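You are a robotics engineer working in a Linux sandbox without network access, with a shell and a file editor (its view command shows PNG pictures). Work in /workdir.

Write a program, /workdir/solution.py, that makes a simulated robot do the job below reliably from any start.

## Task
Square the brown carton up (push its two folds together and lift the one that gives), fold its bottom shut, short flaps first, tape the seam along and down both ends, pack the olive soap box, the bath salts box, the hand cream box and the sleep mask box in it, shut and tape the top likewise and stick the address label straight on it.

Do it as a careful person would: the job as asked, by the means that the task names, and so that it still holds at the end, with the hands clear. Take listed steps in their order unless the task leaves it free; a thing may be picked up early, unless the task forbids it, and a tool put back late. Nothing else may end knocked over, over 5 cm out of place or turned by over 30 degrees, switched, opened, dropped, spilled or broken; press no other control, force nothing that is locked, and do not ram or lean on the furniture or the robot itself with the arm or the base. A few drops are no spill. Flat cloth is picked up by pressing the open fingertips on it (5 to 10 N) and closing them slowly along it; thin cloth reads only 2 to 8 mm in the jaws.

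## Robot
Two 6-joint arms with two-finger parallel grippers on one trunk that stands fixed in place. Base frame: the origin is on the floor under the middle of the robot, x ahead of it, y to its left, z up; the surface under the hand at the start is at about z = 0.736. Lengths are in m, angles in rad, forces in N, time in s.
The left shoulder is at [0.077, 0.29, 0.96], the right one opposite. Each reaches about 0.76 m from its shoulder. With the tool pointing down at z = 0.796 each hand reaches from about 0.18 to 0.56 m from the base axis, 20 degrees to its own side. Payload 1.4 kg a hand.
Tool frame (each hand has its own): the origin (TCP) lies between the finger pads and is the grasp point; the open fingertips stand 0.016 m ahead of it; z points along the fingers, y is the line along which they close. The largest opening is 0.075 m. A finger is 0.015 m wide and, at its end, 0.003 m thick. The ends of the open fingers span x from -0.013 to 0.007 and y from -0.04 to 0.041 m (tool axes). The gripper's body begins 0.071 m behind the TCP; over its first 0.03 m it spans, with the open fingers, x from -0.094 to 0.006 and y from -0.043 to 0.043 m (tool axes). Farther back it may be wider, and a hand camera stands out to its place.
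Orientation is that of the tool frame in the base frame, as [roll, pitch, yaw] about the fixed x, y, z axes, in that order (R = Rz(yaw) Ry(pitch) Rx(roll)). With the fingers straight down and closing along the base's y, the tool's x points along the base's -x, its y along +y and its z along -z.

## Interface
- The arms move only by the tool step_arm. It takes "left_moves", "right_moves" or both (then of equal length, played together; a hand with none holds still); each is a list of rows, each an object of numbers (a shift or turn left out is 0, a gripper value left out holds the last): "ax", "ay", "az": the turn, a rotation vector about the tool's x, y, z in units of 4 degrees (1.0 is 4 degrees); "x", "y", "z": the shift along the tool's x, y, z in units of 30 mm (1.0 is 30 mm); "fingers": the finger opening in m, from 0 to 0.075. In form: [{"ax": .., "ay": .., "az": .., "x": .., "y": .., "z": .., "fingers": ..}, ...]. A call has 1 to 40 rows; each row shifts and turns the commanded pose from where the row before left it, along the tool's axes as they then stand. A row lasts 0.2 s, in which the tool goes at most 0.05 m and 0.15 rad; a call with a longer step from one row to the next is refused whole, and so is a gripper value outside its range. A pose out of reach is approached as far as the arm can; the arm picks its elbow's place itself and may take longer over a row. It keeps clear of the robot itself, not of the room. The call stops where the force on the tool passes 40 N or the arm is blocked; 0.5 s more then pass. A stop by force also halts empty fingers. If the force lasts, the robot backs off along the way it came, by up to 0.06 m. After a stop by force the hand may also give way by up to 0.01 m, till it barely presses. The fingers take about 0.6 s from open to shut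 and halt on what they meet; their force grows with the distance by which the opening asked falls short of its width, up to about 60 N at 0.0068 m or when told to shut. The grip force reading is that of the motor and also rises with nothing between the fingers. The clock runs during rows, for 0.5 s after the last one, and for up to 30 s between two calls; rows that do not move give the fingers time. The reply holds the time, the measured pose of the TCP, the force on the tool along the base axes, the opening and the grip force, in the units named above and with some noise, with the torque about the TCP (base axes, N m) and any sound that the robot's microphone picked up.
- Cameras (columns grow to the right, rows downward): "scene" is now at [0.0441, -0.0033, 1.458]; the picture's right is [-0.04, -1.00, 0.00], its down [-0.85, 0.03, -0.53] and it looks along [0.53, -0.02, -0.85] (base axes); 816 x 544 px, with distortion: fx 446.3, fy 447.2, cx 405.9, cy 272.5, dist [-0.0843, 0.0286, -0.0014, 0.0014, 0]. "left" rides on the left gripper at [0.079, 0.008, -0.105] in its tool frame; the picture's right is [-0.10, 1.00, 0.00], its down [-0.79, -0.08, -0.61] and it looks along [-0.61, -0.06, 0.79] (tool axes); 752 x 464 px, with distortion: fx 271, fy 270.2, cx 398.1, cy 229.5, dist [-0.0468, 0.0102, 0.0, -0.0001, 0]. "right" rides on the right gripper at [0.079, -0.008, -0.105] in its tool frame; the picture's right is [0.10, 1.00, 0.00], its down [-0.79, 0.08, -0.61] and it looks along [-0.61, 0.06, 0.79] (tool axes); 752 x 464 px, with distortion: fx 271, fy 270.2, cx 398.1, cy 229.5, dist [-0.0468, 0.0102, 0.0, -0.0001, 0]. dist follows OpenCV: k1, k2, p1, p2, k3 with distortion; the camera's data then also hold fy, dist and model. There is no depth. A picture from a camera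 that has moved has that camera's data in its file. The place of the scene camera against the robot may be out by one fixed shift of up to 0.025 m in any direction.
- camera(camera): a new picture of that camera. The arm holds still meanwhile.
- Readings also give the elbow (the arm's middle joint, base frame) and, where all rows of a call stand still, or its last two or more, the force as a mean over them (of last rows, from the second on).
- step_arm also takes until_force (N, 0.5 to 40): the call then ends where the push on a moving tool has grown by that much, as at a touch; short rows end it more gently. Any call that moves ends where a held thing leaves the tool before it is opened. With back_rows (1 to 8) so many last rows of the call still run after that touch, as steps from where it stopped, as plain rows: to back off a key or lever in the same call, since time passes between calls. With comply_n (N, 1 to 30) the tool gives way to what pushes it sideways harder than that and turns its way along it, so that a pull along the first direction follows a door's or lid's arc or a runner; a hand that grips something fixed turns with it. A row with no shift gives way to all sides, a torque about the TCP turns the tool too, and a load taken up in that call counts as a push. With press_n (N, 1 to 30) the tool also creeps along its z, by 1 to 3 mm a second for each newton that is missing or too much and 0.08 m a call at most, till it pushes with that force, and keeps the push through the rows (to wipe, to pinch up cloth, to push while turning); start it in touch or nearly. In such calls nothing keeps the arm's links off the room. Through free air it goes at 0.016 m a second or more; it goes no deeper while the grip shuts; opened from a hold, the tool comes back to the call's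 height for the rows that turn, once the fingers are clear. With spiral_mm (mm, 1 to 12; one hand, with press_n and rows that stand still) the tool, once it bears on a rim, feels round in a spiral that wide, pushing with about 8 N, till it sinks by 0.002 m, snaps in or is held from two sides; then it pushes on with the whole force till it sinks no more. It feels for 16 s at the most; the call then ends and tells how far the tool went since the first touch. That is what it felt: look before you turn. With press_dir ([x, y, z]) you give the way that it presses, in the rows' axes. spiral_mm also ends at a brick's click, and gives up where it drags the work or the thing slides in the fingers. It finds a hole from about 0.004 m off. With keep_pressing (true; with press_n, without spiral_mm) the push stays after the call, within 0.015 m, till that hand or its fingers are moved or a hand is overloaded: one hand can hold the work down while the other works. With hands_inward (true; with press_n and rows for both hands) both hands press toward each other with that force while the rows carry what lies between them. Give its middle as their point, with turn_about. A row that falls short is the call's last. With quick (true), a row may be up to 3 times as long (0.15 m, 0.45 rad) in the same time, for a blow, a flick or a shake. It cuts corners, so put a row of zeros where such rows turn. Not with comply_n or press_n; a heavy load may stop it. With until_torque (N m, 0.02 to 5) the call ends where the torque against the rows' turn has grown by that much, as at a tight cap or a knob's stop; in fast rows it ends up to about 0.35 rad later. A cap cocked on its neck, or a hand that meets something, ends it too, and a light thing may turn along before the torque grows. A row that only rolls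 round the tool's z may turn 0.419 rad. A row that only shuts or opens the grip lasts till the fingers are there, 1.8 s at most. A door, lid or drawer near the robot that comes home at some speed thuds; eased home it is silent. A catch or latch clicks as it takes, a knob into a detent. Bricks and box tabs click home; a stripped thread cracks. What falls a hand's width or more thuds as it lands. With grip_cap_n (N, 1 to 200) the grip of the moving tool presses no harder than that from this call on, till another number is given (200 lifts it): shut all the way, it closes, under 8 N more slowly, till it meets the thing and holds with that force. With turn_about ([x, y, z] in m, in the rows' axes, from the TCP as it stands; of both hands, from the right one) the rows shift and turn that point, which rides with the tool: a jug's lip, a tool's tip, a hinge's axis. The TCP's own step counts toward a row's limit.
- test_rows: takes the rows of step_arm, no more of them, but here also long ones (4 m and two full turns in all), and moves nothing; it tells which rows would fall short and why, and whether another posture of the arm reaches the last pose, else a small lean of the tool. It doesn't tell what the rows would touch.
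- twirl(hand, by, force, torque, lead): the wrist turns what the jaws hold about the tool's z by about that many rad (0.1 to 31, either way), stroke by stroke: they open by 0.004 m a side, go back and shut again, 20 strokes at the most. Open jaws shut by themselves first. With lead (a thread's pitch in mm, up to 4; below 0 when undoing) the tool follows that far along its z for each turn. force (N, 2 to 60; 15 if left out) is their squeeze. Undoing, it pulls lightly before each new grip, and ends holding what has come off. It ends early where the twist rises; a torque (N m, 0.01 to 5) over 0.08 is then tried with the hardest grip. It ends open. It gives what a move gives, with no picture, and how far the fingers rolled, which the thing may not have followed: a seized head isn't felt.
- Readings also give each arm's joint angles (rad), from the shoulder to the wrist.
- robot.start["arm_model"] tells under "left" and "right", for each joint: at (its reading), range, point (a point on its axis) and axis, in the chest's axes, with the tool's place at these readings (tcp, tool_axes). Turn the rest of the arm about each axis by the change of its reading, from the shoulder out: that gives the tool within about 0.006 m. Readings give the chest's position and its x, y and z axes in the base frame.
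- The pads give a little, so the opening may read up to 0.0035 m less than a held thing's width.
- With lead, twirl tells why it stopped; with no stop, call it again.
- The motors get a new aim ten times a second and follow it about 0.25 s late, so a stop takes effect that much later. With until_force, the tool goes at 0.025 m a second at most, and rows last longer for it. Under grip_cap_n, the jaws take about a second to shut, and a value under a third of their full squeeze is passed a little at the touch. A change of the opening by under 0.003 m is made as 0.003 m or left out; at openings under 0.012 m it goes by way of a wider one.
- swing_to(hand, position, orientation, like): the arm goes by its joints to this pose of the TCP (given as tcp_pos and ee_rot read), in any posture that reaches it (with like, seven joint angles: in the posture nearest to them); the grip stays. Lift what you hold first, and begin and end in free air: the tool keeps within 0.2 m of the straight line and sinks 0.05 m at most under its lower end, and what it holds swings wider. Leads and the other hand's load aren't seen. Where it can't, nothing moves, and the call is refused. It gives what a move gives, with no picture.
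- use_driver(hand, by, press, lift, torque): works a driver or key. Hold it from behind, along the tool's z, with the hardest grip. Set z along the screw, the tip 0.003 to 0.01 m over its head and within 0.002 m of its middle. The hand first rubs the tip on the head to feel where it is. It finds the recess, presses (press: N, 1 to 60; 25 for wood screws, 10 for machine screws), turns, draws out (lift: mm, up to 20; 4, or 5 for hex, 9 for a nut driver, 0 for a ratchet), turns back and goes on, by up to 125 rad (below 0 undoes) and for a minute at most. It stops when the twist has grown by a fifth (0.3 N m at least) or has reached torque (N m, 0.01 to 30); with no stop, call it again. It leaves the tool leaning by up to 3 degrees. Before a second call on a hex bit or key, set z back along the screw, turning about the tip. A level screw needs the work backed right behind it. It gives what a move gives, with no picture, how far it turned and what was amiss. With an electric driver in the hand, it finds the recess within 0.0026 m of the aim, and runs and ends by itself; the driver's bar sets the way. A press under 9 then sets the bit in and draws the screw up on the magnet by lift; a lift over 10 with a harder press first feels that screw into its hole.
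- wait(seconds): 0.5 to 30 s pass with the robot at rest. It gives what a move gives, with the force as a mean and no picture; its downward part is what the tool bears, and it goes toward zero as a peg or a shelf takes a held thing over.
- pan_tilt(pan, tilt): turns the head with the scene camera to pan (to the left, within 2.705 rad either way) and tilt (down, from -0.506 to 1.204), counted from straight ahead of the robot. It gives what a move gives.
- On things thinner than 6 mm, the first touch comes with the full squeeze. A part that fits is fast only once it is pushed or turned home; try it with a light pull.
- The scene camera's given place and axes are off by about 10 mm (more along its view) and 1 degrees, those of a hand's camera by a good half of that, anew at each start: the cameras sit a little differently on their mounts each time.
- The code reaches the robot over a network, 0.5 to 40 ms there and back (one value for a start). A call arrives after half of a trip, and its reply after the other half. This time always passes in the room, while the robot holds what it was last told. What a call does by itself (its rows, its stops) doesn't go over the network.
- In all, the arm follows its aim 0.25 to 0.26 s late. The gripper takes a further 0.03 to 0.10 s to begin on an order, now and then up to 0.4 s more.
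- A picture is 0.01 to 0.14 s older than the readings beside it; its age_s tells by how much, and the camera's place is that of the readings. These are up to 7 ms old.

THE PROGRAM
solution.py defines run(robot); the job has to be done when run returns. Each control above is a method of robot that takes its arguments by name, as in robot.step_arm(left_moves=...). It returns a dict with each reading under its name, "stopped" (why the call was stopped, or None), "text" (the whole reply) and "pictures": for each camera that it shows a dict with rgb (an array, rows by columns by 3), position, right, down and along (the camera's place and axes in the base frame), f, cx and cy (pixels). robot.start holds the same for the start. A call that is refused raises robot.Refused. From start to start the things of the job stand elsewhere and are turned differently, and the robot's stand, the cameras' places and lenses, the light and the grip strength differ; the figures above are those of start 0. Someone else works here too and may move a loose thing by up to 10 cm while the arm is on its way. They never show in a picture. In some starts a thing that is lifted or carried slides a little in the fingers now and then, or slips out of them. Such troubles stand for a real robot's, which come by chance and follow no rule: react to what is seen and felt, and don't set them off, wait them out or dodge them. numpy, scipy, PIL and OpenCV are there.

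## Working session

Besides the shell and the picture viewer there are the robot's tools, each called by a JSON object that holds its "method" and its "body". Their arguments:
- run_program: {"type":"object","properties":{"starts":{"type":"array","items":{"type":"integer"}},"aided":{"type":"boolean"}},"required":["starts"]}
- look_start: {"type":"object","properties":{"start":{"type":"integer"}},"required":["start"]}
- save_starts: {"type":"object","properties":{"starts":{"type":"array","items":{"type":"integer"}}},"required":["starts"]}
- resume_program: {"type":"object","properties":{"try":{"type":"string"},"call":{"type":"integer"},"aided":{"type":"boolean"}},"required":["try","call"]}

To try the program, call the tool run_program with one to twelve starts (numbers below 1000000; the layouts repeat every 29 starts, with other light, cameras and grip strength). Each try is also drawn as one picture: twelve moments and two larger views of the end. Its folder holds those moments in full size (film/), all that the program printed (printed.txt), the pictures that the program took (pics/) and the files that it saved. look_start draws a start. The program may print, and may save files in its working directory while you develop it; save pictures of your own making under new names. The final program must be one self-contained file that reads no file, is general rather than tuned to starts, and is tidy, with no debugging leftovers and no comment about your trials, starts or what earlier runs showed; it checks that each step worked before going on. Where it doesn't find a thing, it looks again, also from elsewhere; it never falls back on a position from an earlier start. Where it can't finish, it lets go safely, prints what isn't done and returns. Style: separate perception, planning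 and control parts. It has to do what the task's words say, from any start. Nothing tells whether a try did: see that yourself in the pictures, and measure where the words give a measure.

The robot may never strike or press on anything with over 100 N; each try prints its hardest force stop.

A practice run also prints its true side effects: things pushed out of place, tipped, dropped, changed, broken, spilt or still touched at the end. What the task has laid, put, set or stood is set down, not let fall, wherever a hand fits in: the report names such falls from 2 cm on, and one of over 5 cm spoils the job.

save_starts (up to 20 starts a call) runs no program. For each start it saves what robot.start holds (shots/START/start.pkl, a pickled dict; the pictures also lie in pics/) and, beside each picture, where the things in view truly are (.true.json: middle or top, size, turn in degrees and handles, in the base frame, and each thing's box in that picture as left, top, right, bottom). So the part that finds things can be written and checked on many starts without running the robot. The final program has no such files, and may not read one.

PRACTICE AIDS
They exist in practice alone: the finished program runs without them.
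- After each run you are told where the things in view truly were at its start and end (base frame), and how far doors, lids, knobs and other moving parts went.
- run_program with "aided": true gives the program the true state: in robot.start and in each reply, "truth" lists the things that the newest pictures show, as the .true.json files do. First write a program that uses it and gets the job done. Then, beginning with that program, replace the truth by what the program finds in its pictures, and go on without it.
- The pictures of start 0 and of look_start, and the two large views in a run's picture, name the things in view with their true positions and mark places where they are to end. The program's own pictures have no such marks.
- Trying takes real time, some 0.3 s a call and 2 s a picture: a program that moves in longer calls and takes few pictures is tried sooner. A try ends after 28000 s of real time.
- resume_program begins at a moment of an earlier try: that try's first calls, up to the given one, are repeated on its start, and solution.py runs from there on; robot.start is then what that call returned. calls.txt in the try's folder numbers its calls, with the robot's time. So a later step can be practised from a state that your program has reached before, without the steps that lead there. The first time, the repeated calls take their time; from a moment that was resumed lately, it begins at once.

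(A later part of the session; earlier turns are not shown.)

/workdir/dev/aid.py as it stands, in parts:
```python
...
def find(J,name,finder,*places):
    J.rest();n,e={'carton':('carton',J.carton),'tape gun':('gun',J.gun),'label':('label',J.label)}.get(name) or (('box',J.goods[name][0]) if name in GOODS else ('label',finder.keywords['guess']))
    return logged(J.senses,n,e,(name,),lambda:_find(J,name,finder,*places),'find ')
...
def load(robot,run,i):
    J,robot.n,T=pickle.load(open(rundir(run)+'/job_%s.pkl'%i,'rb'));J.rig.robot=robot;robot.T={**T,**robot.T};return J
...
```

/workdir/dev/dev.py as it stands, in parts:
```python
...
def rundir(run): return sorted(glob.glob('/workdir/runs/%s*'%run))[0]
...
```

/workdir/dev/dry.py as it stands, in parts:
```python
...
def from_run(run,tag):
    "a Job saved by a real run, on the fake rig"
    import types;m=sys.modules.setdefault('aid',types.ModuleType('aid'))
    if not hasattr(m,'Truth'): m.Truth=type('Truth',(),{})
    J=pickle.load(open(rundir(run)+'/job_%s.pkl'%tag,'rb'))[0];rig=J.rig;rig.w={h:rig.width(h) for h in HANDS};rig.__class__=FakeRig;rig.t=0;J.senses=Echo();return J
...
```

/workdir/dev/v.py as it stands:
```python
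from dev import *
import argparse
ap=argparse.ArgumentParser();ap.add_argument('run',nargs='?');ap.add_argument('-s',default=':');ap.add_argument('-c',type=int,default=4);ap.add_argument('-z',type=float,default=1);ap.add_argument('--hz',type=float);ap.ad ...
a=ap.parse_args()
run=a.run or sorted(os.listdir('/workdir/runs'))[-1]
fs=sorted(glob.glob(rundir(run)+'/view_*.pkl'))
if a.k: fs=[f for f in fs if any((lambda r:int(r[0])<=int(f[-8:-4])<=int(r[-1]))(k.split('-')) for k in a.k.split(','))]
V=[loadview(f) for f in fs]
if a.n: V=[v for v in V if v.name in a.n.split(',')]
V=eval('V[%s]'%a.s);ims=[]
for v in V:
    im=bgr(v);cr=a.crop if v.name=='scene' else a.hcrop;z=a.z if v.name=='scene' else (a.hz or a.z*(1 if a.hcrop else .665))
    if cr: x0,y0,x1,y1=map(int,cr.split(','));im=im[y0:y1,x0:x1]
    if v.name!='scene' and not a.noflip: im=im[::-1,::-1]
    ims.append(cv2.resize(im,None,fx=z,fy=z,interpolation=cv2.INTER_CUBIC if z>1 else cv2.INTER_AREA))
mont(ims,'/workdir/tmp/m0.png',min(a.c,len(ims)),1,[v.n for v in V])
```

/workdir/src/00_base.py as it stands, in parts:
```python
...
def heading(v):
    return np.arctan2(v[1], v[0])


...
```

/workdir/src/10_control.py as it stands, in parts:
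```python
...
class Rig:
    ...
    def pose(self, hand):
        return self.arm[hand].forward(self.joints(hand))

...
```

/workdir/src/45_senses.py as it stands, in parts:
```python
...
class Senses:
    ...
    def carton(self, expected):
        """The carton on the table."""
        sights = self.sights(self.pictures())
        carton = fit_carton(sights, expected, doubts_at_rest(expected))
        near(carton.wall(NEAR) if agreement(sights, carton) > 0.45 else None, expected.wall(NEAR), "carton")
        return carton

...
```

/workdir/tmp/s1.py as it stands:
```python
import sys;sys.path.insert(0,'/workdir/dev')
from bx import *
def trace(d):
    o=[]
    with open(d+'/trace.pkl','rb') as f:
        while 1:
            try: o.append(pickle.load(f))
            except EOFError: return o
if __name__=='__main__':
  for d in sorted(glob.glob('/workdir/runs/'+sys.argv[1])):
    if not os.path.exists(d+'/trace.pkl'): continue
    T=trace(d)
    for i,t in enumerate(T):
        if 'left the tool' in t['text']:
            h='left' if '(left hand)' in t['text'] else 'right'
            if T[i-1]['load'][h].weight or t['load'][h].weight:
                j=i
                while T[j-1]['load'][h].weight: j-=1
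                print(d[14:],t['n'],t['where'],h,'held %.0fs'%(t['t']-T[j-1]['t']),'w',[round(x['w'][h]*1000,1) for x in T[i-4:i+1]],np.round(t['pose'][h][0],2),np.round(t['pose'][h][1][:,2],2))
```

```bash
cd /workdir && tail -24 runs/096_start83/log.txt | cut -c1-260; cat src/50_plan.py src/55_rehearse.py; rm -f tmp/m0.png; python3 dev/v.py 096_start83 -s=-3: -c 3
```

```text
  #321 heard: snap
tape shares [1.0, 1.0, 1.0]
== step 3 at call 338 t 633 cpu 134
> #338 lay_down (0.40 -0.13 -94) 
> #358 set_upright (0.36 -0.22 -99) 
== step 4 at call 378 t 716 cpu 150
> #378 move_box (0.38 -0.02 -4) 
  #388 stopped in row 3 (left hand): the held thing left the tool; the commanded pose is now the measured one
Trouble with packing the olive soap box: an arm was stopped: stopped in row 3 (left hand): the held thing left the tool; the commanded pose is now the measured one.
> #412 draw_box (0.54 0.17 -68) -12 pick_box:586 l.work, 3 slide:48 l.work
> #430 move_box (0.38 -0.02 -4) -12 pick_box:586 l.work
Trouble with packing the olive soap box: the arms have no room for it.
> #444 draw_box (0.53 0.16 -76) -12 pick_box:586 l.work, 3 slide:48 l.work
> #462 move_box (0.38 -0.03 -5) -12 pick_box:586 l.work, 3 pick_box:581 l.reach
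Trouble with packing the olive soap box: the arms have no room for it.
> #476 draw_box (0.54 0.15 -76) -12 pick_box:586 l.work, 3 slide:48 l.work
> #494 move_box (0.38 -0.03 -170) -12 pick_box:586 l.work, -4 put_box:604 l.J6
Trouble with packing the olive soap box: the arms have no room for it.
> #508 draw_box (0.54 0.12 102) -12 pick_box:586 l.work, 3 slide:51 l.work
> #526 move_box (0.38 -0.02 -4) -12 pick_box:586 l.work
Trouble with packing the olive soap box: the arms have no room for it.
> #540 move_box (0.38 -0.02 -4) -12 pick_box:586 l.work
Trouble with packing the olive soap box: the work has moved out of reach.
== step end at call 555 t 1007 cpu 319


# ======================================================================================
# Planning: what is in the way, and ways round it
# ======================================================================================

TRUNK = [((vec(*middle), np.eye(3)), vec(*half)) for middle, half in (
    ((-0.1, 0.0, 0.6), (0.249, 0.512, 0.287)), ((-0.03, 0.0, 1.2), (0.072, 0.052, 0.3)), ((0.0, 0.0, 1.45), (0.112, 0.102, 0.102)))]
GUARD = 0.018       # the robot keeps its commanded poses this far from its trunk and from each other


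def box_gaps(boxes, centres):
    """The distance of each point from each box, below 0 inside; boxes by points."""
    middles, axes, halves = boxes
    beyond = np.abs((centres[None] - middles[:, None]) @ axes) - halves[:, None]
    return norm(np.maximum(beyond, 0), axis=2) + np.minimum(beyond.max(2), 0)


def filling(halves, radius):
    """Balls (x, y, z, radius) that fill a box round the origin."""
    axes = [np.linspace(-half, half, 1 + int(np.ceil(half / max(0.8 * radius, 0.01)))) for half in np.maximum(np.subtract(halves, radius), 0)]
    return np.array(list(itertools.product(*axes, [radius])))


def arms_apart(*postures):
    """By how much the two arms are farther apart than they must be."""
    return min((cdist(a[0], b[0]) - b[1] - a[1][:, None]).min() - least for a, b, least in zip(*postures, (0.008, GUARD)))


class Space:
    """The room that the arms have: between the table, the robot itself and the things, given as boxes."""

    def __init__(self, rig, table, boxes, **widths):
        self.arm, self.load, self.table, self.things, self.boxes = rig.arm, dict(rig.load), table, boxes, stacked(TRUNK + boxes)
        self.columns = stacked(TRUNK + [(pose, half + (np.abs(pose[1][2]) > 0.7)) for pose, half in boxes])
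        self.widths = {hand: max(widths.get(hand, 0.0), rig.width(hand)) for hand in HANDS}
        self.poses = {hand: rig.aim[hand][:2] for hand in HANDS}
        self.trunk, self.resting = stacked(TRUNK), {hand: self.posture(hand, rig.joints(hand)) for hand in HANDS}

    def posture(self, hand, q, width=None, load=None, push=np.zeros(3)):
        """An arm's balls, where they truly are and where the robot is told to have them."""
        arm, width, load = self.arm[hand], self.widths[hand] if width is None else width, load or self.load[hand]
        told = arm.to_reading(q) + (arm.strain(q, load, push) if push.any() else 0)
        return arm.balls(q, width, load), NOMINAL[hand].balls(told, width)

    def clearance(self, centres, radii, sideways=False):
        """The least distance of some balls to the things and the trunk."""
        return (np.minimum(self.table.clearance(centres), box_gaps(self.columns if sideways else self.boxes, centres).min(0)) - radii).min()

    def guard_room(self, hand, centres, radii):
        """How much farther than the robot demands an arm is from the trunk, and its hand from its own upper arm."""
        shoulder = NOMINAL[hand].shoulder
        own = (cdist(centres[:-14], np.vstack([centres[-5:], shoulder, shoulder - 0.05 * UP])).min(1) - radii[:-14]).min() - 0.04
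        return min(own, (box_gaps(self.trunk, centres) - radii).min()) - GUARD

    def gaps(self, hand, q):
        """The least distances of an arm to each of the things, and of what it carries to the table's edge."""
        (centres, radii), told = posture = self.posture(hand, q)
        return np.append((box_gaps(self.boxes, centres) - radii).min(1), [
            (self.table.clearance(centres) - radii).min(), (centres[:, 2] - radii).min() - self.table.height, self.guard_room(hand, *told),
            arms_apart(posture, self.resting[OTHER[hand]]), self.table.inset(centres[:1 + len(self.load[hand].balls)]).mean() if self.load[hand].weight else 1])

    def route(self, hand, start, goal, margin=0.02):
        """Joint angles to pass on the way from start to goal: over the things, else along two random trees; or None."""
        arm, gaps = self.arm[hand], partial(self.gaps, hand)
        ends = [(q, np.minimum(margin, gaps(q)) - 0.002) for q in (start, goal)]

        def reach(a, b):
            """How far it is free from a toward b, as a fraction."""
            count = 1 + int(np.abs((b - a) * (1, 1, 1, 0.6, 0.5, 0.4)).max() / 0.035)
            for k in range(1, count + 1):
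                q = a + (b - a) * k / count
                if (gaps(q) < np.minimum(*(least + 0.03 * norm(q - end) for end, least in ends)).clip(max=margin)).any():
                    return (k - 1) / count
            return 1.0

        for lifts in sorted(itertools.product((0.0, 0.06, 0.13, 0.2), repeat=2), key=sum):
            raised = [above(arm.forward(q), lift) for q, lift in zip((start, goal), lifts) if lift]
            way = [start, *map(arm.joints, raised), goal]
            if all(arm.slack(pose) > 0.02 for pose in raised) and all(reach(a, b) == 1 for a, b in zip(way, way[1:])):
                return way[1:]
        rng, trees = np.random.default_rng(0), [[[start]], [[goal]]]
        low, high = JOINT_MIN + arm.offset + 0.03, JOINT_MAX + arm.offset - 0.03
        low[2] = 0.45
        for attempt in range(600):
            target = np.clip(rng.normal(start + (goal - start) * rng.random(), 0.25 + attempt / 300), low, high)
            for tree in trees[::1 - 2 * (attempt % 2)]:
                branch = min(tree, key=lambda branch: norm(branch[-1] - target))
                part = reach(branch[-1], target)
                if part == 0:
                    break
                target = branch[-1] + (target - branch[-1]) * part
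                tree.append(branch + [target])
            if part == 1:
                stops = trees[0][-1] + trees[1][-1][-2::-1]
                stops = [a + (b - a) * t for a, b in zip(stops, stops[1:]) for t in (0, 1 / 3, 2 / 3)] + [goal]
                way = [0]
                while way[-1] < len(stops) - 1:
                    way.append(next((k for k in range(len(stops) - 1, way[-1] + 1, -1)
                                     if reach(stops[way[-1]], stops[k]) == 1), way[-1] + 1))
                return [stops[k] for k in way[1:]]
        return None

    def viewpoints(self, hand, target, count, distances=(0.28, 0.48), margin=0.06):
        """Joint angles, as unlike each other as can be, at which a hand's camera sees a point beside its own fingers."""
        rng, good = np.random.default_rng(1), []
        eye, along, down = vec(0.079, 0.008 * SIDE[hand], -0.105), vec(-0.61, -0.06 * SIDE[hand], 0.79), vec(-0.79, 0.0, -0.61)
        for tried in range(12000):
            R = tool(rng.uniform(-130, 130), rng.uniform(-10, 60), rng.uniform(-70, 70))
            sight = R @ unit(along + rng.uniform(-0.5, -0.2) * down + rng.uniform(-0.4, 0.4) * Y)
            pose = holding(target - rng.uniform(*distances) * max(1, 0.75 + tried / 16000) * sight, R, eye)
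            if sight[2] < -0.5 and self.arm[hand].slack(pose) > 0.12 and self.gaps(hand, self.arm[hand].joints(pose)).min() > margin:
                good.append(self.arm[hand].joints(pose))
            if len(good) > count * max(15 - tried / 400, 4):
                break
        chosen = good[:1]
        while len(chosen) < min(count, len(good)):
            chosen.append(good[cdist(good, chosen).min(1).argmax()])
        return chosen

    def free_places(self, wish, spread, balls, feet, margin):
        """Level poses on the table, the nearest to a wish first, in which a thing's balls are clear of the others."""
        for z in sorted(np.random.default_rng(2).normal(0, 1, (1500, 3)), key=norm):
            pose = wish[0] + (*(z[:2] * spread[:2]), 0.0), rot_z(z[2] * spread[2]) @ wish[1]
            if self.table.inset(place(pose, feet)).min() > 0.012 and self.clearance(place(pose, balls[:, :3]), balls[:, 3], True) > margin:
                yield pose


# ======================================================================================
# Planning: rehearsing a manoeuvre to find its free choices
# ======================================================================================
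# A manoeuvre is a function of an actor, `do`. It is played many times on a Rehearsal, which only notes how much room
# the arms have, and then once on a Performance, which moves the robot.

WATCH = {"left": (vec(0.42, 0.21, 1.22), tool(-52, 66, 72)), "right": (vec(0.34, -0.51, 1.05), tool(30, 64, 204))}
ROOMY, TIGHT, HOPELESS = 0.012, 0.004, -0.035     # the room that is aimed at, that which will do, and that which is given up


class Actor:
    """What a manoeuvre tells about its circumstances, and the choices that were made for it."""

    def __init__(self, chosen):
        self.chosen, self.asked, self.stage, self.work = chosen, Counter(), 0, []

    def key(self, bounds):
        self.asked[bounds, self.stage] += 1
        return bounds + (self.asked[bounds, self.stage], self.stage)

    def choose(self, low, usual, high):
        """A number that the planner may pick."""
        return self.chosen.get(self.key((low, usual, high)), usual)

    def among(self, boxes):
        """Name the boxes of the work: the fingertips and loads may touch them, and the hands come close."""
        self.work = list(boxes)

    def ahead(self, manoeuvre, *arguments):
        """Name a manoeuvre that is to follow, and must be left room."""

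    def mind(self, *eases):
        """Name further distances that must be kept above 0."""

    def fit_in(self, pose, balls, feet=()):
        """Name a pose of the work in which its balls must be clear of the things and its feet on the table."""


class Rehearsal(Actor):
    """Plays a manoeuvre in the mind. `seen` holds what its first looks showed; what came before them is done with."""

    def __init__(self, space, chosen, seen, memory):
        super().__init__(chosen)
        self.space, self.seen, self.memory = space, list(seen), memory
        self.free, self.eases, self.own_count = [], [], None
        self.poses, self.widths, self.loads = dict(space.poses), dict(space.widths), dict(space.load)
        self.among([])

    def key(self, bounds):
        key = super().key(bounds)
        self.free += [key] * (not self.seen)
        return key

    def among(self, boxes):
        self.work = stacked(list(boxes) or TRUNK)
        self.work_key = hash(b"".join(part.tobytes() for part in self.work))

    def see(self, sense, expected, *details):
        return self.seen.pop(0) if self.seen else expected

    def ahead(self, manoeuvre, *arguments):
        self.own_count, self.stage = self.own_count or len(self.eases), self.stage + 1
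        self.rest(*HANDS)
        manoeuvre(self, *arguments)

    def room(self, hand, pose):
        """The room of an arm at a pose in several respects, and its posture there."""
        width, load, push = self.widths[hand], self.loads[hand], push_of(pose)
        key = hand, width, self.work_key, hash(b"".join(part.tobytes() for part in (*pose, load.balls)))
        if key not in self.memory:
            arm, held = self.space.arm[hand], len(load.balls)
            q, short = arm.inverse(pose)
            (centres, radii), told = posture = self.space.posture(hand, q, width, load, push)
            q = q + arm.strain(q, load, push) if push.any() else q
            allowed = np.full(len(radii), ROOMY - TIGHT)
            allowed[:held + 2 * len(FINGER_BALLS)] = [ROOMY] * held + 2 * [1.0 if z > -0.02 else ROOMY for z in FINGER_BALLS[:, 2]]
            gaps = (self.space.clearance(centres, radii), self.space.guard_room(hand, *told),
                    (centres[:, 2] - radii + allowed).min() - self.space.table.height, (box_gaps(self.work, centres) - radii + allowed).min())
            self.memory[key] = np.append(0.1 * arm.margins(q, short), gaps), posture
        return self.memory[key]

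    def reach(self, poses, parts=1):
        """Note the least room on the way to some poses, tried at so many points."""
        eases = []
        for part in range(0 if self.seen else parts, 0, -1):
            now = {hand: pose if part == parts else blend(self.poses[hand], pose, part / parts) for hand, pose in poses.items()}
            rooms = {hand: self.room(hand, pose) for hand, pose in {**self.poses, **now}.items()}
            eases.append(np.concatenate([rooms[hand][0] for hand in poses] + [[arms_apart(rooms["left"][1], rooms["right"][1])]]))
        self.eases += [np.min(eases, 0)] if eases else []
        self.poses.update(poses)

    def mind(self, *eases):
        self.eases += [] if self.seen else [vec(*eases)]

    def fit_in(self, pose, balls, feet=()):
        pose = above(pose, self.space.table.height + 0.02 - pose[0][2]) if len(feet) else pose
        self.mind(self.space.clearance(place(pose, balls[:, :3]), balls[:, 3], sideways=len(feet) > 0),
                  *self.space.table.inset(place(pose, np.reshape(feet, (-1, 3)))))

    def travel(self, fingers=None, **poses):
        for hand, pose in poses.items():
            self.widths[hand] = self.widths[hand] if fingers is None else fingers
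            self.reach({hand: pose})

    def rest(self, *hands):
        for hand in hands:
            self.poses[hand], self.widths[hand] = WATCH[hand], 0.0

    def move(self, step, fingers=None, hold=0, steer=(), settle=(), **ways):
        self.widths.update(fingers or {})
        ways = {hand: way if isinstance(way, list) else [way] for hand, way in ways.items()}
        for leg in range(max(map(len, ways.values()))):
            poses = {hand: way[min(leg, len(way) - 1)] for hand, way in ways.items()}
            self.reach(poses, 1 + int(max(norm(pose[0] - self.poses[hand][0]) for hand, pose in poses.items()) / 0.055))

    def grip(self, **openings):
        self.move(0.0, openings, **{hand: self.poses[hand] for hand in openings})

    def take(self, hand, thickness, load=Load(), most=200):
        self.widths[hand], self.loads[hand] = thickness, load

    def bear(self, hand, load):
        self.loads[hand] = load

    def withdraw(self, hand, way):
        self.move(0.0, **{hand: way})

    def release(self, hand, by):
        self.loads[hand] = Load()
        self.grip(**{hand: min(self.widths[hand] + by, OPEN)})


class Plan:
    """A manoeuvre with the choices that give it the most room."""

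    def __init__(self, space, manoeuvre, chosen=()):
        self.space, self.manoeuvre, self.chosen, self.seen, self.memory = space, manoeuvre, dict(chosen), [], {}

    def within(self, space):
        """The same plan among other things."""
        return Plan(space, self.manoeuvre, self.chosen)

    def hints(self):
        """The choices as the manoeuvre that follows asks for them."""
        return {**self.chosen, **{(*key[:-1], key[-1] - 1): value for key, value in self.chosen.items() if key[-1]}}

    def rehearse(self, chosen=()):
        rehearsal = Rehearsal(self.space, {**self.chosen, **dict(chosen)}, self.seen, self.memory)
        self.manoeuvre(rehearsal)
        return rehearsal

    def ease(self, with_following=True):
        """The least room in what is left to do; below 0 it fails."""
        rehearsal = self.rehearse()
        return min((eases.min() for eases in rehearsal.eases[:None if with_following else rehearsal.own_count]), default=ROOMY)

    def improve(self, attempt=0, rounds=25):
        """Improve the choices that are still open: from those so far; in later attempts after a leap in one, or in all at random."""
        keys = self.rehearse().free
        if not keys:
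            return
        low, usual, high = np.array(keys)[:, :3].T

        def shortfalls(z):
            x = low + (z - 1) * (high - low)
            rehearsal = self.rehearse(zip(keys, x))
            eases, own = np.concatenate(rehearsal.eases), sum(map(len, rehearsal.eases[:rehearsal.own_count]))
            lacks = (np.maximum(ROOMY - eases, 0) + 4 * np.maximum(TIGHT - eases, 0)) / ROOMY
            return np.r_[lacks[:own], 3 * np.arcsinh(lacks[own:] / 3), (x - usual) / (high - low)]

        now = 1 + np.clip((vec(*(self.chosen.get(key, key[1]) for key in keys)) - low) / (high - low), 0.01, 0.99)
        start, before = np.clip(now + np.random.default_rng(attempt).normal(0, 0.25 * min(attempt, 1), len(keys)), 1.01, 1.99), shortfalls(now)
        if attempt % 2:
            leaps = [np.where(one, end, now) for one in np.eye(len(keys)) for end in (1.1, 1.9)]
            start = min(leaps, key=lambda z: shortfalls(z) ** 2 @ np.where(before > 1, 1, 0.05))
        fit = least_squares(shortfalls, start, bounds=(1, 2), diff_step=0.003, ftol=0.01, xtol=0.001, max_nfev=rounds)
        if 2 * fit.cost < before @ before:
            self.chosen.update(zip(keys, low + (fit.x - 1) * (high - low)))
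        self.memory.clear()


def best_plan(space, manoeuvres, attempts=1, wanted=TIGHT, hints=()):
    """The plan for one of some manoeuvres that has room enough, else for that with the most. Hints are earlier choices."""
    plans = [max((Plan(space, manoeuvre, chosen) for chosen in ({}, hints)), key=lambda plan: min(plan.ease(), wanted)) for manoeuvre in manoeuvres]
    if not plans:
        raise Unfinished("there is no room for it")
    for attempt, plan in itertools.product(range(attempts), sorted(plans, key=lambda plan: -min(plan.ease(), -ROOMY))):
        if (HOPELESS if attempt else -np.inf) < plan.ease() < ROOMY:
            plan.improve(attempt)
        if plan.ease() > wanted:
            return plan
    return max(plans, key=Plan.ease)
```

View /workdir/tmp/m0.png

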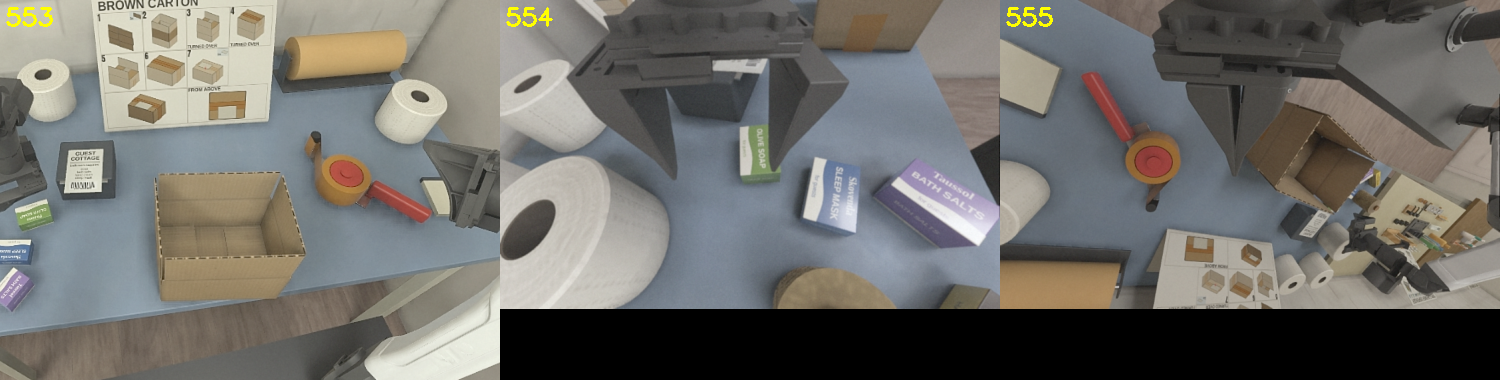

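```bash
cd /workdir && cat dev/bx.py; sed -n '/def from_run/,/^def /p' dev/dry.py; cat > tmp/a.py <<'E'
import sys;sys.path.insert(0,'/workdir/dev')
from bx import *
import aid
for tag in('4','c412','c430','c462','c526','end'):
    J,n,T=pickle.load(open(rundir('096_start83')+'/job_%s.pkl'%tag,'rb'))
    b=J.goods[GOODS[0]];t=T[GOODS[0]]
    print(tag,np.round(b[0][0],3),round(deg(heading(b[0][1][:,0]))),np.round(b[1]*2000),{k:t[k] for k in t if k!='box'})
print(USUAL_HALF)
E
python3 tmp/a.py
```

```text
"test set for the goods finder: surveys and box senses of runs"
from dry import *
import warnings;warnings.simplefilter('ignore')
def realjob(d,tag=None):
    import types;m=sys.modules.setdefault('aid',types.ModuleType('aid'))
    if not hasattr(m,'Truth') or not issubclass(m.Truth,Senses): m.Truth=type('Truth',(Senses,),{})
    f=d+'/job_%s.pkl'%tag if tag else sorted(glob.glob(d+'/job_*.pkl'))[0]
    return pickle.load(open(f,'rb'))
def pictures(d,J,a,b):
    V=[loadview(f) for f in sorted(glob.glob(d+'/view_*.pkl')) if a<=int(f[-8:-4])<=b]
    for v in V: Rig.correct(J.rig,v)
    return [J.senses.picture(v) for v in V]
def truebox(J,t):
    p=compose(J.senses.G,tpose(t));return p,np.array(t['size'])/2
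def surveys(pat='08[3-9]'): return [os.path.dirname(f) for f in sorted(glob.glob('/workdir/runs/%s*/job_1.pkl'%pat))]
def senses(pat='0[78]*',kind='box'):
    return [f for f in sorted(glob.glob('/workdir/runs/%s/sense_*.pkl'%pat)) if pickle.load(open(f,'rb'))['sense']==kind and glob.glob(os.path.dirname(f)+'/job_*.pkl') and glob.glob(os.path.dirname(f)+'/view_*.pkl')]
def from_run(run,tag):
    "a Job saved by a real run, on the fake rig"
    import types;m=sys.modules.setdefault('aid',types.ModuleType('aid'))
    if not hasattr(m,'Truth'): m.Truth=type('Truth',(),{})
    J=pickle.load(open(rundir(run)+'/job_%s.pkl'%tag,'rb'))[0];rig=J.rig;rig.w={h:rig.width(h) for h in HANDS};rig.__class__=FakeRig;rig.t=0;J.senses=Echo();return J
def at(s,a): J=job(s);J.__dict__.update(pickle.load(open('/workdir/tmp/dry%d_%d.pkl'%(s,a),'rb')));return J
4 [0.565 0.197 0.752] 104 [71. 45. 28.] {'name': 'olive soap box', 'centre': [0.563, 0.197, 0.753], 'size': [0.07, 0.045, 0.028], 'yaw': 105.0, 'tilt': 0, 'foot_top_z': [0.739, 0.767]}
c412 [0.558 0.197 0.752] 112 [71. 45. 28.] {'name': 'olive soap box', 'centre': [0.559, 0.198, 0.753], 'size': [0.07, 0.045, 0.028], 'yaw': 106.0, 'tilt': 0, 'foot_top_z': [0.739, 0.767]}
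c430 [0.54  0.177 0.752] -76 [71. 45. 28.] {'name': 'olive soap box', 'centre': [0.542, 0.178, 0.753], 'size': [0.07, 0.045, 0.028], 'yaw': 100.0, 'tilt': 0, 'foot_top_z': [0.739, 0.767]}
c462 [0.536 0.159 0.752] -78 [71. 45. 28.] {'name': 'olive soap box', 'centre': [0.536, 0.161, 0.753], 'size': [0.07, 0.045, 0.028], 'yaw': 100.0, 'tilt': 0, 'foot_top_z': [0.739, 0.767]}
c526 [0.543 0.124 0.752] 98 [71. 45. 28.] {'name': 'olive soap box', 'centre': [0.541, 0.126, 0.753], 'size': [0.07, 0.045, 0.028], 'yaw': 99.0, 'tilt': 0, 'foot_top_z': [0.739, 0.767]}
end [0.543 0.124 0.752] 100 [71. 45. 28.] {'name': 'olive soap box', 'centre': [0.541, 0.125, 0.753], 'size': [0.07, 0.045, 0.028], 'yaw': 99.0, 'tilt': 0, 'foot_top_z': [0.739, 0.767]}
{'olive soap box': array([0.0375, 0.024 , 0.015 ]), 'bath salts box': array([0.035 , 0.0225, 0.02  ]), 'hand cream box': array([0.0425, 0.017 , 0.015 ]), 'sleep mask box': array([0.0375, 0.025 , 0.013 ])}
```

```bash
cd /workdir && sed -n 586p src/60_moves.py; sed -n '/^def worst/,/^def /p' dev/feas.py dev/dry.py; cat > tmp/a.py <<'E'
import sys;sys.path.insert(0,'/workdir/dev')
from bx import *
J=from_run('096_start83','c526')
for n,b in J.goods.items(): print(n,np.round(b[0][0],3),round(deg(heading(b[0][1][:,0]))),np.round(b[1]*2000))
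print(J.rig.load, J.rig.w)
print(J.carton.pose[0],np.round(deg(J.carton.flaps)))
E
python3 tmp/a.py; sed -n '/^class Rig/,$p' src/10_control.py
```

```text
    do.move(0.012, **{hand: at(0, 0)})
def worst(plan,n=2):
    "the tightest places of a plan"
    import traceback
    R=sol.Rehearsal;tags={};r0,m0=R.reach,R.mind
    def where(): return next(('%s:%d'%(fr.name,fr.lineno) for fr in traceback.extract_stack()[::-1] if '60_moves' in fr.filename and fr.name!='roll'),'')
    def reach(s,poses,parts=1): tags[len(s.eases)]=(where(),[h[0]+'.'+k for h in poses for k in NAMES]+['arms']);r0(s,poses,parts)
    def mind(s,*e): tags[len(s.eases)]=(where(),['fit']+['foot']*20);m0(s,*e)
    R.reach,R.mind=reach,mind
    try: E=plan.rehearse().eases
    finally: R.reach,R.mind=r0,m0
    L=sorted((e.min(),tags[i][0]+' '+tags[i][1][e.argmin()]) for i,e in enumerate(E));o={}
    for e,t in L: o.setdefault(t,e)
    return ', '.join('%.0f %s'%(e*1000,t) for t,e in list(o.items())[:n] if e<.004 or t==L[0][1])
def xy(p): return '(%.2f %.2f %.0f)'%(*p[0][:2],deg(heading(p[1][:,0])))
olive soap box [0.543 0.124 0.752] 98 [71. 45. 28.]
bath salts box [0.378 0.173 0.757] 137 [65. 42. 37.]
hand cream box [0.376 0.276 0.752] -132 [80. 32. 28.]
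sleep mask box [0.463 0.171 0.75 ] -100 [70. 47. 24.]
{'left': Load(balls=array([[ 0.0319, -0.0107,  0.013 ,  0.012 ],
       [ 0.0323, -0.0107,  0.0086,  0.012 ],
       [ 0.0319,  0.    ,  0.013 ,  0.012 ],
       [ 0.0323,  0.    ,  0.0086,  0.012 ],
       [ 0.0319,  0.0107,  0.013 ,  0.012 ],
       [ 0.0323,  0.0107,  0.0086,  0.012 ],
       [ 0.0164, -0.0107,  0.0115,  0.012 ],
       [ 0.0168, -0.0107,  0.0071,  0.012 ],
       [ 0.0164,  0.    ,  0.0115,  0.012 ],
       [ 0.0168,  0.    ,  0.0071,  0.012 ],
       [ 0.0164,  0.0107,  0.0115,  0.012 ],
       [ 0.0168,  0.0107,  0.0071,  0.012 ],
       [ 0.0008, -0.0107,  0.01  ,  0.012 ],
       [ 0.0012, -0.0107,  0.0057,  0.012 ],
       [ 0.0008,  0.    ,  0.01  ,  0.012 ],
       [ 0.0012,  0.    ,  0.0057,  0.012 ],
       [ 0.0008,  0.0107,  0.01  ,  0.012 ],
       [ 0.0012,  0.0107,  0.0057,  0.012 ],
       [-0.0148, -0.0107,  0.0086,  0.012 ],
       [-0.0144, -0.0107,  0.0042,  0.012 ],
       [-0.0148,  0.    ,  0.0086,  0.012 ],
       [-0.0144,  0.    ,  0.0042,  0.012 ],
       [-0.0148,  0.0107,  0.0086,  0.012 ],
       [-0.0144,  0.0107,  0.0042,  0.012 ]]), weight=1.0, centre=array([0.0088, 0.    , 0.0086]), point=array([0.   , 0.   , 0.016]), source=(array([0.5622, 0.1876, 0.7598]), array([[-0.2786,  0.9461,  0.1653],
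       [ 0.956 ,  0.2569,  0.1414],
       [ 0.0913,  0.1974, -0.9761]]))), 'right': Load(balls=array([], shape=(0, 4), dtype=float64), weight=0.0, centre=array([0.   , 0.   , 0.016]), point=array([0.   , 0.   , 0.016]), source=None)} {'left': 0.0006, 'right': 0.0}
[ 0.3649 -0.2236  0.7871] [[ 0.  0.  0.  0.]
 [90. 90. 90. 90.]]
class Rig:
    """The robot, moved in true poses: makes up for the readings' errors, friction, loads and pushes."""

    ROW_SHIFT, ROW_TURN = 0.044, 0.135

    def __init__(self, robot):
        self.robot, self.reading = robot, robot.start
        self.arm = {hand: TrueArm(hand) for hand in HANDS}
        self.mount = {name: np.zeros(6) for name in HANDS + ("scene",)}
        self.home = {hand: self.read_joints(hand) for hand in HANDS}
        self.sent = {hand: self.read_pose(hand) for hand in HANDS}
        self.aim = {hand: self.pose(hand) for hand in HANDS}
        self.lead = {hand: np.zeros(6) for hand in HANDS}
        self.trim = {hand: np.zeros(6) for hand in HANDS}
        self.load = {hand: Load() for hand in HANDS}

    def call(self, name, **arguments):
        try:
            reply = getattr(self.robot, name)(**arguments)
        except self.robot.Refused as refusal:
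            raise Unfinished("the robot refused: %s" % refusal) from None
        if "left_tcp_pos" in reply:
            self.reading = reply
        return reply

    def read_pose(self, hand):
        return (np.array(self.reading[hand + "_tcp_pos"]),
                Rotation.from_euler("xyz", self.reading[hand + "_ee_rot"]).as_matrix())

    def read_joints(self, hand):
        coarse = np.array(self.reading[hand + "_joint angles"])[[0, 1, 3, 4, 5, 6]]
        fine = NOMINAL[hand].joints(self.read_pose(hand))
        return fine if np.abs(fine - coarse).max() < 0.02 else coarse

    def torques(self, hand):
        """What loads the motors, from how far they are off their commands."""
        return STIFFNESS * np.clip(self.read_joints(hand) - NOMINAL[hand].joints(self.sent[hand]), -0.4, 0.4)

    def joints(self, hand):
        return self.arm[hand].from_reading(self.read_joints(hand)) + GIVE * self.torques(hand)

    def pose(self, hand):
        return self.arm[hand].forward(self.joints(hand))

    def width(self, hand):
        return self.reading[hand + "_grip_width"]

    def where(self, hand):
        """The place of the hand's working point."""
        return place(self.pose(hand), self.load[hand].point)

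    def lag(self, hand):
        """Where the working point is, less where it was aimed."""
        return self.where(hand) - place(self.aim[hand], self.load[hand].point)

    def push(self, hand):
        """The force that the working point exerts, from the motors' loads."""
        arm, q, load = self.arm[hand], self.joints(hand), self.load[hand]
        torques = -self.torques(hand) - STIFFNESS * self.lead[hand] - load.weight * arm.jacobian(q, load.centre)[2]
        trust = 1 / vec(0.4, 0.6, 0.5, 0.07, 0.07, 0.07)
        return np.linalg.lstsq(arm.jacobian(q, load.point).T * trust[:, None], torques * trust, rcond=None)[0]

    def look(self, name="scene"):
        picture = self.call("camera", camera=name)["pictures"][name]
        view = View(name, picture, {hand: self.read_joints(hand) for hand in HANDS},
                    {hand: GIVE * self.torques(hand) for hand in HANDS}, {hand: self.width(hand) for hand in HANDS})
        self.correct(view)
        return view

    def correct(self, view, hands=HANDS):
        """Give a view the true poses of its camera and of the hands."""
        for hand in hands:
            q = self.arm[hand].from_reading(view.q[hand]) + view.give[hand]
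            view.hands[hand] = self.arm[hand].forward(q)
            if hands is HANDS:
                view.balls[hand] = self.arm[hand].balls(q, view.widths[hand])
        mount = self.mount[view.name]
        view.pose = compose(view.told, (mount[:3], turn(mount[3:])))
        if view.name != "scene":
            view.pose = compose(view.hands[view.name], compose(invert(NOMINAL[view.name].forward(view.q[view.name])), view.pose))

    def turn_head(self, pan, tilt):
        self.call("pan_tilt", pan=float(pan), tilt=float(tilt))

    def wait(self, seconds):
        self.call("wait", seconds=float(seconds))

    def _commands(self, hand, poses):
        """What to command for these true poses, with the lead that overcomes each joint's friction."""
        arm = self.arm[hand]
        before, lead, commands, leads = arm.joints(self.aim[hand]), self.lead[hand], [], []
        for pose in poses:
            q = arm.joints(pose)
            friction = vec(0.005, 0.006, 0.009, 0.009, 0.007, 0.006)
            friction[1] += 0.0011 * abs(arm.gravity_torques(q)[1])
            lead = np.clip(lead + 3.0 * (q - before), -friction, friction)
            wanted = arm.to_reading(q) + lead + self.trim[hand] + arm.strain(q, self.load[hand], push_of(pose))
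            wanted[2] = max(wanted[2], 0.3)
            commands.append(NOMINAL[hand].forward(np.clip(wanted, JOINT_MIN + 0.003, JOINT_MAX - 0.003)))
            leads.append(lead)
            before = q
        return commands, leads

    def anchor(self, hand):
        """Make the robot's commanded pose known again, where the hand now is."""
        self.aim[hand], self.lead[hand], self.trim[hand] = self.pose(hand), np.zeros(6), np.zeros(6)
        command = self._commands(hand, [self.aim[hand]])[0][0]
        try:
            self.call("swing_to", hand=hand, position=command[0].tolist(), like=self.reading[hand + "_joint angles"],
                      orientation=Rotation.from_matrix(command[1]).as_euler("xyz").tolist())
            self.sent[hand] = command
        except Unfinished:
            self.sent[hand] = self.read_pose(hand)

    def relax(self):
        """Stop pushing on anything, and forget the loads that are gone."""
        for hand in HANDS:
            self.aim[hand], self.trim[hand] = self.pose(hand), np.zeros(6)
        self.move(hold=10, **self.aim)
        self.load = {hand: load if self.width(hand) > EMPTY else Load() for hand, load in self.load.items()}

    def follow(self, paths, fingers=None, hold=0, **options):
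        """Play a pose per row for each hand named."""
        count = max(len(path) for path in paths.values()) + hold
        paths = {hand: list(path) + [path[-1]] * (count - len(path)) for hand, path in paths.items()}
        plans = {hand: self._commands(hand, path) for hand, path in paths.items()}
        steps = []
        for i in range(count):
            ends = {hand: (plan[0][i - 1] if i else self.sent[hand], plan[0][i]) for hand, plan in plans.items()}
            parts = int(max(np.max(np.divide(apart(*pair), (0.049, 0.147))) for pair in ends.values())) + 1
            steps += [(i, {hand: blend(*pair, (k + 1) / parts) for hand, pair in ends.items()}) for k in range(parts)]
        for first in range(0, len(steps), 40):
            moves = {hand + "_moves": [] for hand in paths}
            for i, step in steps[first:first + 40]:
                for hand, command in step.items():
                    shift, R = compose(invert(self.sent[hand]), command)
                    row = dict(zip(("x", "y", "z", "ax", "ay", "az"), np.r_[shift / 0.03, deg(turn_of(R)) / 4].tolist()))
                    if fingers and hand in fingers:
                        row["fingers"] = float(np.clip(fingers[hand], 0.0, OPEN))
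                    moves[hand + "_moves"].append(row)
                    self.sent[hand], self.aim[hand], self.lead[hand] = command, paths[hand][i], plans[hand][1][i]
            reply = self.call("step_arm", **moves, **options)
            if reply["stopped"] or "out of reach" in reply["text"]:
                grazed = "left the tool" in reply["text"] and not any(self.load[hand].source for hand in paths)
                for hand in HANDS:          # a stop changes the commands of both
                    paths.setdefault(hand, [self.aim[hand]] * count)
                    self.sent[hand] = self.read_pose(hand)
                    self.anchor(hand)
                if grazed:
                    reached = np.argmin(np.sum([[apart(pose, self.aim[hand])[0] for pose in path] for hand, path in paths.items()], 0))
                    return self.follow({hand: path[reached:] for hand, path in paths.items()}, fingers, **options)
                raise Unfinished("an arm was stopped: %s" % (reply["stopped"] or "out of reach"))

    def move(self, step=0.03, fingers=None, hold=0, **ways):
        """Move each hand named in straight lines through its poses, the hands in step with each other."""
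        ways = {hand: way if isinstance(way, list) else [way] for hand, way in ways.items()}
        legs = max(len(way) for way in ways.values())
        ways = {hand: [self.aim[hand]] + way + [way[-1]] * (legs - len(way)) for hand, way in ways.items()}
        limit = (min(step, self.ROW_SHIFT), min(5 * step, self.ROW_TURN))
        paths = {hand: [] for hand in ways}
        for i in range(legs):
            rows = 1 + int(max(max(*np.divide(apart(way[i], way[i + 1]), limit), norm(push_of(way[i]) - push_of(way[i + 1])) / 3)
                               for way in ways.values()))
            for hand, way in ways.items():
                paths[hand] += [blend(way[i], way[i + 1], (k + 1) / rows) for k in range(rows)]
        self.follow(paths, fingers, hold)

    def sweep(self, step=0.04, fingers=None, **ways):
        """Move each hand named evenly in its joints through these joint angles: for long ways through free air."""
        limit = (min(step, self.ROW_SHIFT), min(5 * step, self.ROW_TURN))
        paths = {}
        for hand, way in ways.items():
            arm, path = self.arm[hand], [self.aim[hand]]
            for a, b in zip([arm.joints(self.aim[hand])] + way, way):
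                dense = [arm.forward(a + (b - a) * t) for t in np.linspace(0, 1, 2 + int(np.abs(b - a).max() / 0.015))]
                for pose, following in zip(dense[1:], dense[2:]):
                    if np.max(np.divide(apart(path[-1], following), limit)) > 1:
                        path.append(pose)
                path += [dense[-1]] * 2
            paths[hand] = path[1:-1]
        self.follow(paths, fingers)

    def grip(self, most=200, **openings):
        """Set the fingers' openings; they squeeze with no more than `most` N."""
        self.follow({hand: [self.aim[hand]] * (4 if most > 60 else 7) for hand in openings}, openings, grip_cap_n=most)

    def shortfall(self, hand, pose):
        """By how much each joint is short of a pose, as far as its range goes."""
        arm = self.arm[hand]
        return arm.from_reading(np.clip(arm.to_reading(arm.joints(pose)), JOINT_MIN, JOINT_MAX)) - self.joints(hand)

    def steer(self, hand):
        """In touch: trim the commands toward the aim, across the way that the hand pushes."""
        aim, push = self.aim[hand], push_of(self.aim[hand])
        wanted = shifted(aim, push * (self.lag(hand) @ push) / max(push @ push, 1e-9))
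        self.trim[hand] = np.clip(self.trim[hand] + 0.7 * self.shortfall(hand, wanted), -0.25, 0.25)

    def settle(self, *hands, rounds=2, within=0.0015):
        """In free air: trim the commands until the hands are where they are aimed."""
        for _ in range(rounds):
            off = [hand for hand in hands if norm(self.lag(hand)) > within or apart(self.pose(hand), self.aim[hand])[1] > 0.012]
            if not off:
                return
            for hand in off:
                if norm(self.lag(hand)) > 0.006 and self.push(hand) @ unit(self.lag(hand)) < -11:
                    raise Unfinished("the %s hand has met something" % hand)
                error = self.shortfall(hand, self.aim[hand])
                self.trim[hand], self.lead[hand] = np.clip(self.trim[hand] + error, -0.25, 0.25), self.lead[hand] + 3 * error
            self.follow({hand: [self.aim[hand]] for hand in off})
```

```bash
cd /workdir && grep -n "EMPTY\|^Load\|class Load" -A0 src/*.py; sed -n '/^class Load/,/^$/p' src/*.py; sed -n '/^class Load/,+10p' src/*.py; cat > tmp/a.py <<'E'
import sys;sys.path.insert(0,'/workdir/tmp')
from s1 import *
T=trace('/workdir/runs/096_start88')
for t in T:
    if 378<t['n']<470 and t['where']:
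        s=t['T'].get(GOODS[0]);print(t['n'],t['where'],[(h[0],round(t['w'][h]*1000,1),np.round(t['pose'][h][0],3)) for h in HANDS if t['pose'][h][0][2]<1.04],s and (s['centre'],s['tilt']))
E
python3 tmp/a.py | head -40;  grep -A12 "step 4" runs/096_start88/log.txt | cut -c1-150
```

```text
src/00_base.py:168:OPEN, EMPTY = 0.075, 0.00005                  # the fingers' widest opening, and the most that they read with nothing in them
--
src/00_base.py:194:Load = namedtuple("Load", "balls weight centre point source", defaults=(np.zeros((0, 4)), 0.0, TIP, TIP, None))
--
src/10_control.py:159:        self.load = {hand: load if self.width(hand) > EMPTY else Load() for hand, load in self.load.items()}
--
src/70_perform.py:51:            if self.rig.load[hand].source and self.rig.width(hand) < EMPTY:
--
src/70_perform.py:69:        if not max(0.4 * thickness, thickness - 0.012, EMPTY) < self.rig.width(hand) < 1.2 * thickness + 0.005:
380 pick_box:585 [('l', 65.2, array([0.385, 0.197, 0.802]))] ([0.447, -0.053, 0.753], 0)
381 pick_box:585 [('l', 65.2, array([0.385, 0.198, 0.801]))] ([0.447, -0.053, 0.753], 0)
382 pick_box:586 [('l', 65.2, array([0.386, 0.196, 0.76 ]))] ([0.447, -0.053, 0.753], 0)
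383 pick_box:587 [('l', 41.2, array([0.386, 0.196, 0.759]))] ([0.447, -0.053, 0.753], 0)
384 pick_box:589 [('l', 38.9, array([0.388, 0.196, 0.813]))] ([0.447, -0.053, 0.753], 0)
385 put_box:600 [('l', 27.0, array([0.387, 0.203, 0.821]))] ([0.447, -0.053, 0.753], 0)
388 perform:159 [('l', 0.0, array([0.39 , 0.195, 0.822]))] ([0.447, -0.053, 0.753], 0)
389 back_off:750 [('l', 0.0, array([0.384, 0.186, 0.91 ]))] ([0.447, -0.053, 0.753], 0)
390 rest:37 [] ([0.447, -0.053, 0.753], 0)
391 rest:37 [] ([0.447, -0.053, 0.753], 0)
410 pick_box:581 [('l', 65.5, array([0.382, 0.195, 0.819]))] ([0.447, -0.053, 0.753], 0)
413 pick_box:585 [('l', 65.5, array([0.379, 0.194, 0.798]))] ([0.447, -0.053, 0.753], 0)
414 pick_box:585 [('l', 65.5, array([0.38 , 0.195, 0.798]))] ([0.447, -0.053, 0.753], 0)
415 pick_box:585 [('l', 65.5, array([0.38 , 0.194, 0.801]))] ([0.447, -0.053, 0.753], 0)
416 pick_box:586 [('l', 65.5, array([0.38 , 0.194, 0.763]))] ([0.447, -0.053, 0.753], 0)
417 pick_box:587 [('l', 41.0, array([0.379, 0.194, 0.761]))] ([0.447, -0.053, 0.753], 0)
418 pick_box:589 [('l', 41.0, array([0.38 , 0.194, 0.812]))] ([0.447, -0.053, 0.753], 0)
419 put_box:600 [('l', 41.0, array([ 0.413, -0.122,  0.965]))] ([0.447, -0.053, 0.753], 0)
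420 put_box:600 [('l', 41.0, array([ 0.416, -0.126,  0.966]))] ([0.447, -0.053, 0.753], 0)
421 put_box:600 [('l', 41.0, array([ 0.415, -0.122,  0.964]))] ([0.447, -0.053, 0.753], 0)
424 put_box:603 [('l', 41.0, array([ 0.416, -0.125,  0.871]))] ([0.447, -0.053, 0.753], 0)
425 put_box:604 [('l', 41.0, array([ 0.416, -0.125,  0.777]))] ([0.447, -0.053, 0.753], 0)
426 put_box:605 [('l', 50.0, array([ 0.418, -0.125,  0.777]))] ([0.447, -0.053, 0.753], 0)
427 put_box:607 [('l', 50.0, array([ 0.413, -0.123,  0.964]))] ([0.447, -0.053, 0.753], 0)
428 rest:37 [] ([0.447, -0.053, 0.753], 0)
432 pick_box:581 [('l', 56.0, array([0.307, 0.215, 0.814]))] ([0.447, -0.053, 0.753], 0)
435 pick_box:585 [('l', 56.0, array([0.309, 0.216, 0.792]))] ([0.447, -0.053, 0.753], 0)
436 pick_box:585 [('l', 56.0, array([0.308, 0.214, 0.793]))] ([0.447, -0.053, 0.753], 0)
437 pick_box:585 [('l', 56.0, array([0.312, 0.214, 0.794]))] ([0.447, -0.053, 0.753], 0)
438 pick_box:586 [('l', 56.0, array([0.311, 0.215, 0.755]))] ([0.447, -0.053, 0.753], 0)
439 pick_box:587 [('l', 30.8, array([0.309, 0.215, 0.753]))] ([0.447, -0.053, 0.753], 0)
440 pick_box:589 [('l', 18.2, array([0.314, 0.214, 0.807]))] ([0.447, -0.053, 0.753], 0)
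443 perform:159 [('l', 0.0, array([0.314, 0.214, 0.807]))] ([0.447, -0.053, 0.753], 0)
444 back_off:750 [('l', 0.0, array([0.31 , 0.22 , 0.895]))] ([0.447, -0.053, 0.753], 0)
445 rest:37 [] ([0.447, -0.053, 0.753], 0)
446 rest:37 [] ([0.447, -0.053, 0.753], 0)
462 pick_box:581 [('l', 56.2, array([0.308, 0.222, 0.814]))] ([0.447, -0.053, 0.753], 0)
465 pick_box:585 [('l', 56.2, array([0.309, 0.224, 0.792]))] ([0.447, -0.053, 0.753], 0)
466 pick_box:585 [('l', 56.2, array([0.308, 0.221, 0.792]))] ([0.447, -0.053, 0.753], 0)
467 pick_box:585 [('l', 56.2, array([0.308, 0.222, 0.794]))] ([0.447, -0.053, 0.753], 0)
== step 4 at call 330 t 615 cpu 105
> #330 pack (-0.05 0.05 0) 
== step 5 at call 355 t 653 cpu 107
> #355 move_box (0.39 0.20 64) 
> #374 pack (0.04 0.05 180) 
  #385 stopped in row 1 (left hand): the held thing left the tool; the commanded pose is now the measured one
Trouble with packing the bath salts box: an arm was stopped: stopped in row 1 (left hand): the held thing left the tool; the commanded pose is now the
> #409 pack (0.04 0.05 180) 
== step 6 at call 431 t 763 cpu 130
> #431 pack (-0.05 -0.02 0) 
  #440 stopped in row 3 (left hand): the held thing left the tool; the commanded pose is now the measured one
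Trouble with packing the hand cream box: an arm was stopped: stopped in row 3 (left hand): the held thing left the tool; the commanded pose is now the
> #461 pack (-0.05 -0.02 0) 
```

```bash
cd /workdir && cat > tmp/a.py <<'E'
import sys;sys.path.insert(0,'/workdir/tmp')
from s1 import *
T=trace('/workdir/runs/096_start88')
for t in T:
    if 336<t['n']<357 and t['where']:
        s=t['T'].get(GOODS[0]);print(t['n'],t['t'],t['where'],[(h[0],round(t['w'][h]*1000,1),np.round(t['pose'][h][0],3),np.round(t['pose'][h][1][:,2],2)) for h in HANDS if t['pose'][h][0][2]<1.04],s and (s['centre'],s['tilt']), 'heard' in t['text'] and t['text'][t['text'].find('heard'):][:30])
E
python3 tmp/a.py | head -40; rm -f tmp/m0.png; python3 dev/v.py 096_start88 -k 340-355 -c 3
```

```text
337 626.3 pick_box:585 [('l', 68.9, array([0.298, 0.307, 0.792]), array([ 0.21,  0.29, -0.94]))] ([0.295, 0.3, 0.746], 0) False
338 627.6 pick_box:586 [('l', 68.9, array([0.296, 0.307, 0.751]), array([ 0.21,  0.29, -0.94]))] ([0.295, 0.3, 0.746], 0) False
339 631.2 pick_box:587 [('l', 44.5, array([0.295, 0.307, 0.751]), array([ 0.21,  0.29, -0.94]))] ([0.292, 0.302, 0.746], 0) False
340 632.3 pick_box:589 [('l', 44.5, array([0.298, 0.307, 0.803]), array([ 0.21,  0.29, -0.94]))] ([0.295, 0.3, 0.796], 0) False
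341 637.0 put_box:600 [('l', 44.5, array([ 0.416, -0.011,  0.96 ]), array([ 0.51,  0.23, -0.83]))] ([0.418, -0.02, 0.954], 26) False
342 637.7 put_box:600 [('l', 44.5, array([ 0.421, -0.009,  0.958]), array([ 0.51,  0.23, -0.83]))] ([0.422, -0.02, 0.951], 27) False
343 638.5 put_box:600 [('l', 44.5, array([ 0.419, -0.009,  0.966]), array([ 0.51,  0.23, -0.83]))] ([0.421, -0.019, 0.96], 27) False
346 641.0 put_box:603 [('l', 44.5, array([ 0.436, -0.026,  0.873]), array([ 0.51,  0.22, -0.83]))] ([0.436, -0.037, 0.868], 27) False
347 641.8 put_box:603 [('l', 44.5, array([ 0.432, -0.03 ,  0.867]), array([ 0.5 ,  0.21, -0.84]))] ([0.434, -0.038, 0.862], 26) False
348 642.5 put_box:603 [('l', 44.5, array([ 0.431, -0.027,  0.862]), array([ 0.5 ,  0.22, -0.84]))] ([0.433, -0.036, 0.857], 26) False
349 645.0 put_box:604 [('l', 44.5, array([ 0.441, -0.041,  0.787]), array([ 0.52,  0.17, -0.84]))] ([0.442, -0.051, 0.783], 29) False
350 646.4 put_box:605 [('l', 53.5, array([ 0.435, -0.034,  0.772]), array([ 0.5 ,  0.2 , -0.84]))] ([0.447, -0.053, 0.753], 0) False
351 649.9 put_box:607 [('l', 53.5, array([ 0.417, -0.009,  0.96 ]), array([ 0.5 ,  0.22, -0.84]))] ([0.447, -0.053, 0.753], 0) False
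352 652.7 rest:37 [] ([0.447, -0.053, 0.753], 0) False
356 669.9 pick_box:581 [('l', 65.5, array([0.304, 0.097, 0.819]), array([ 0.14, -0.37, -0.92]))] ([0.447, -0.053, 0.753], 0) False
```

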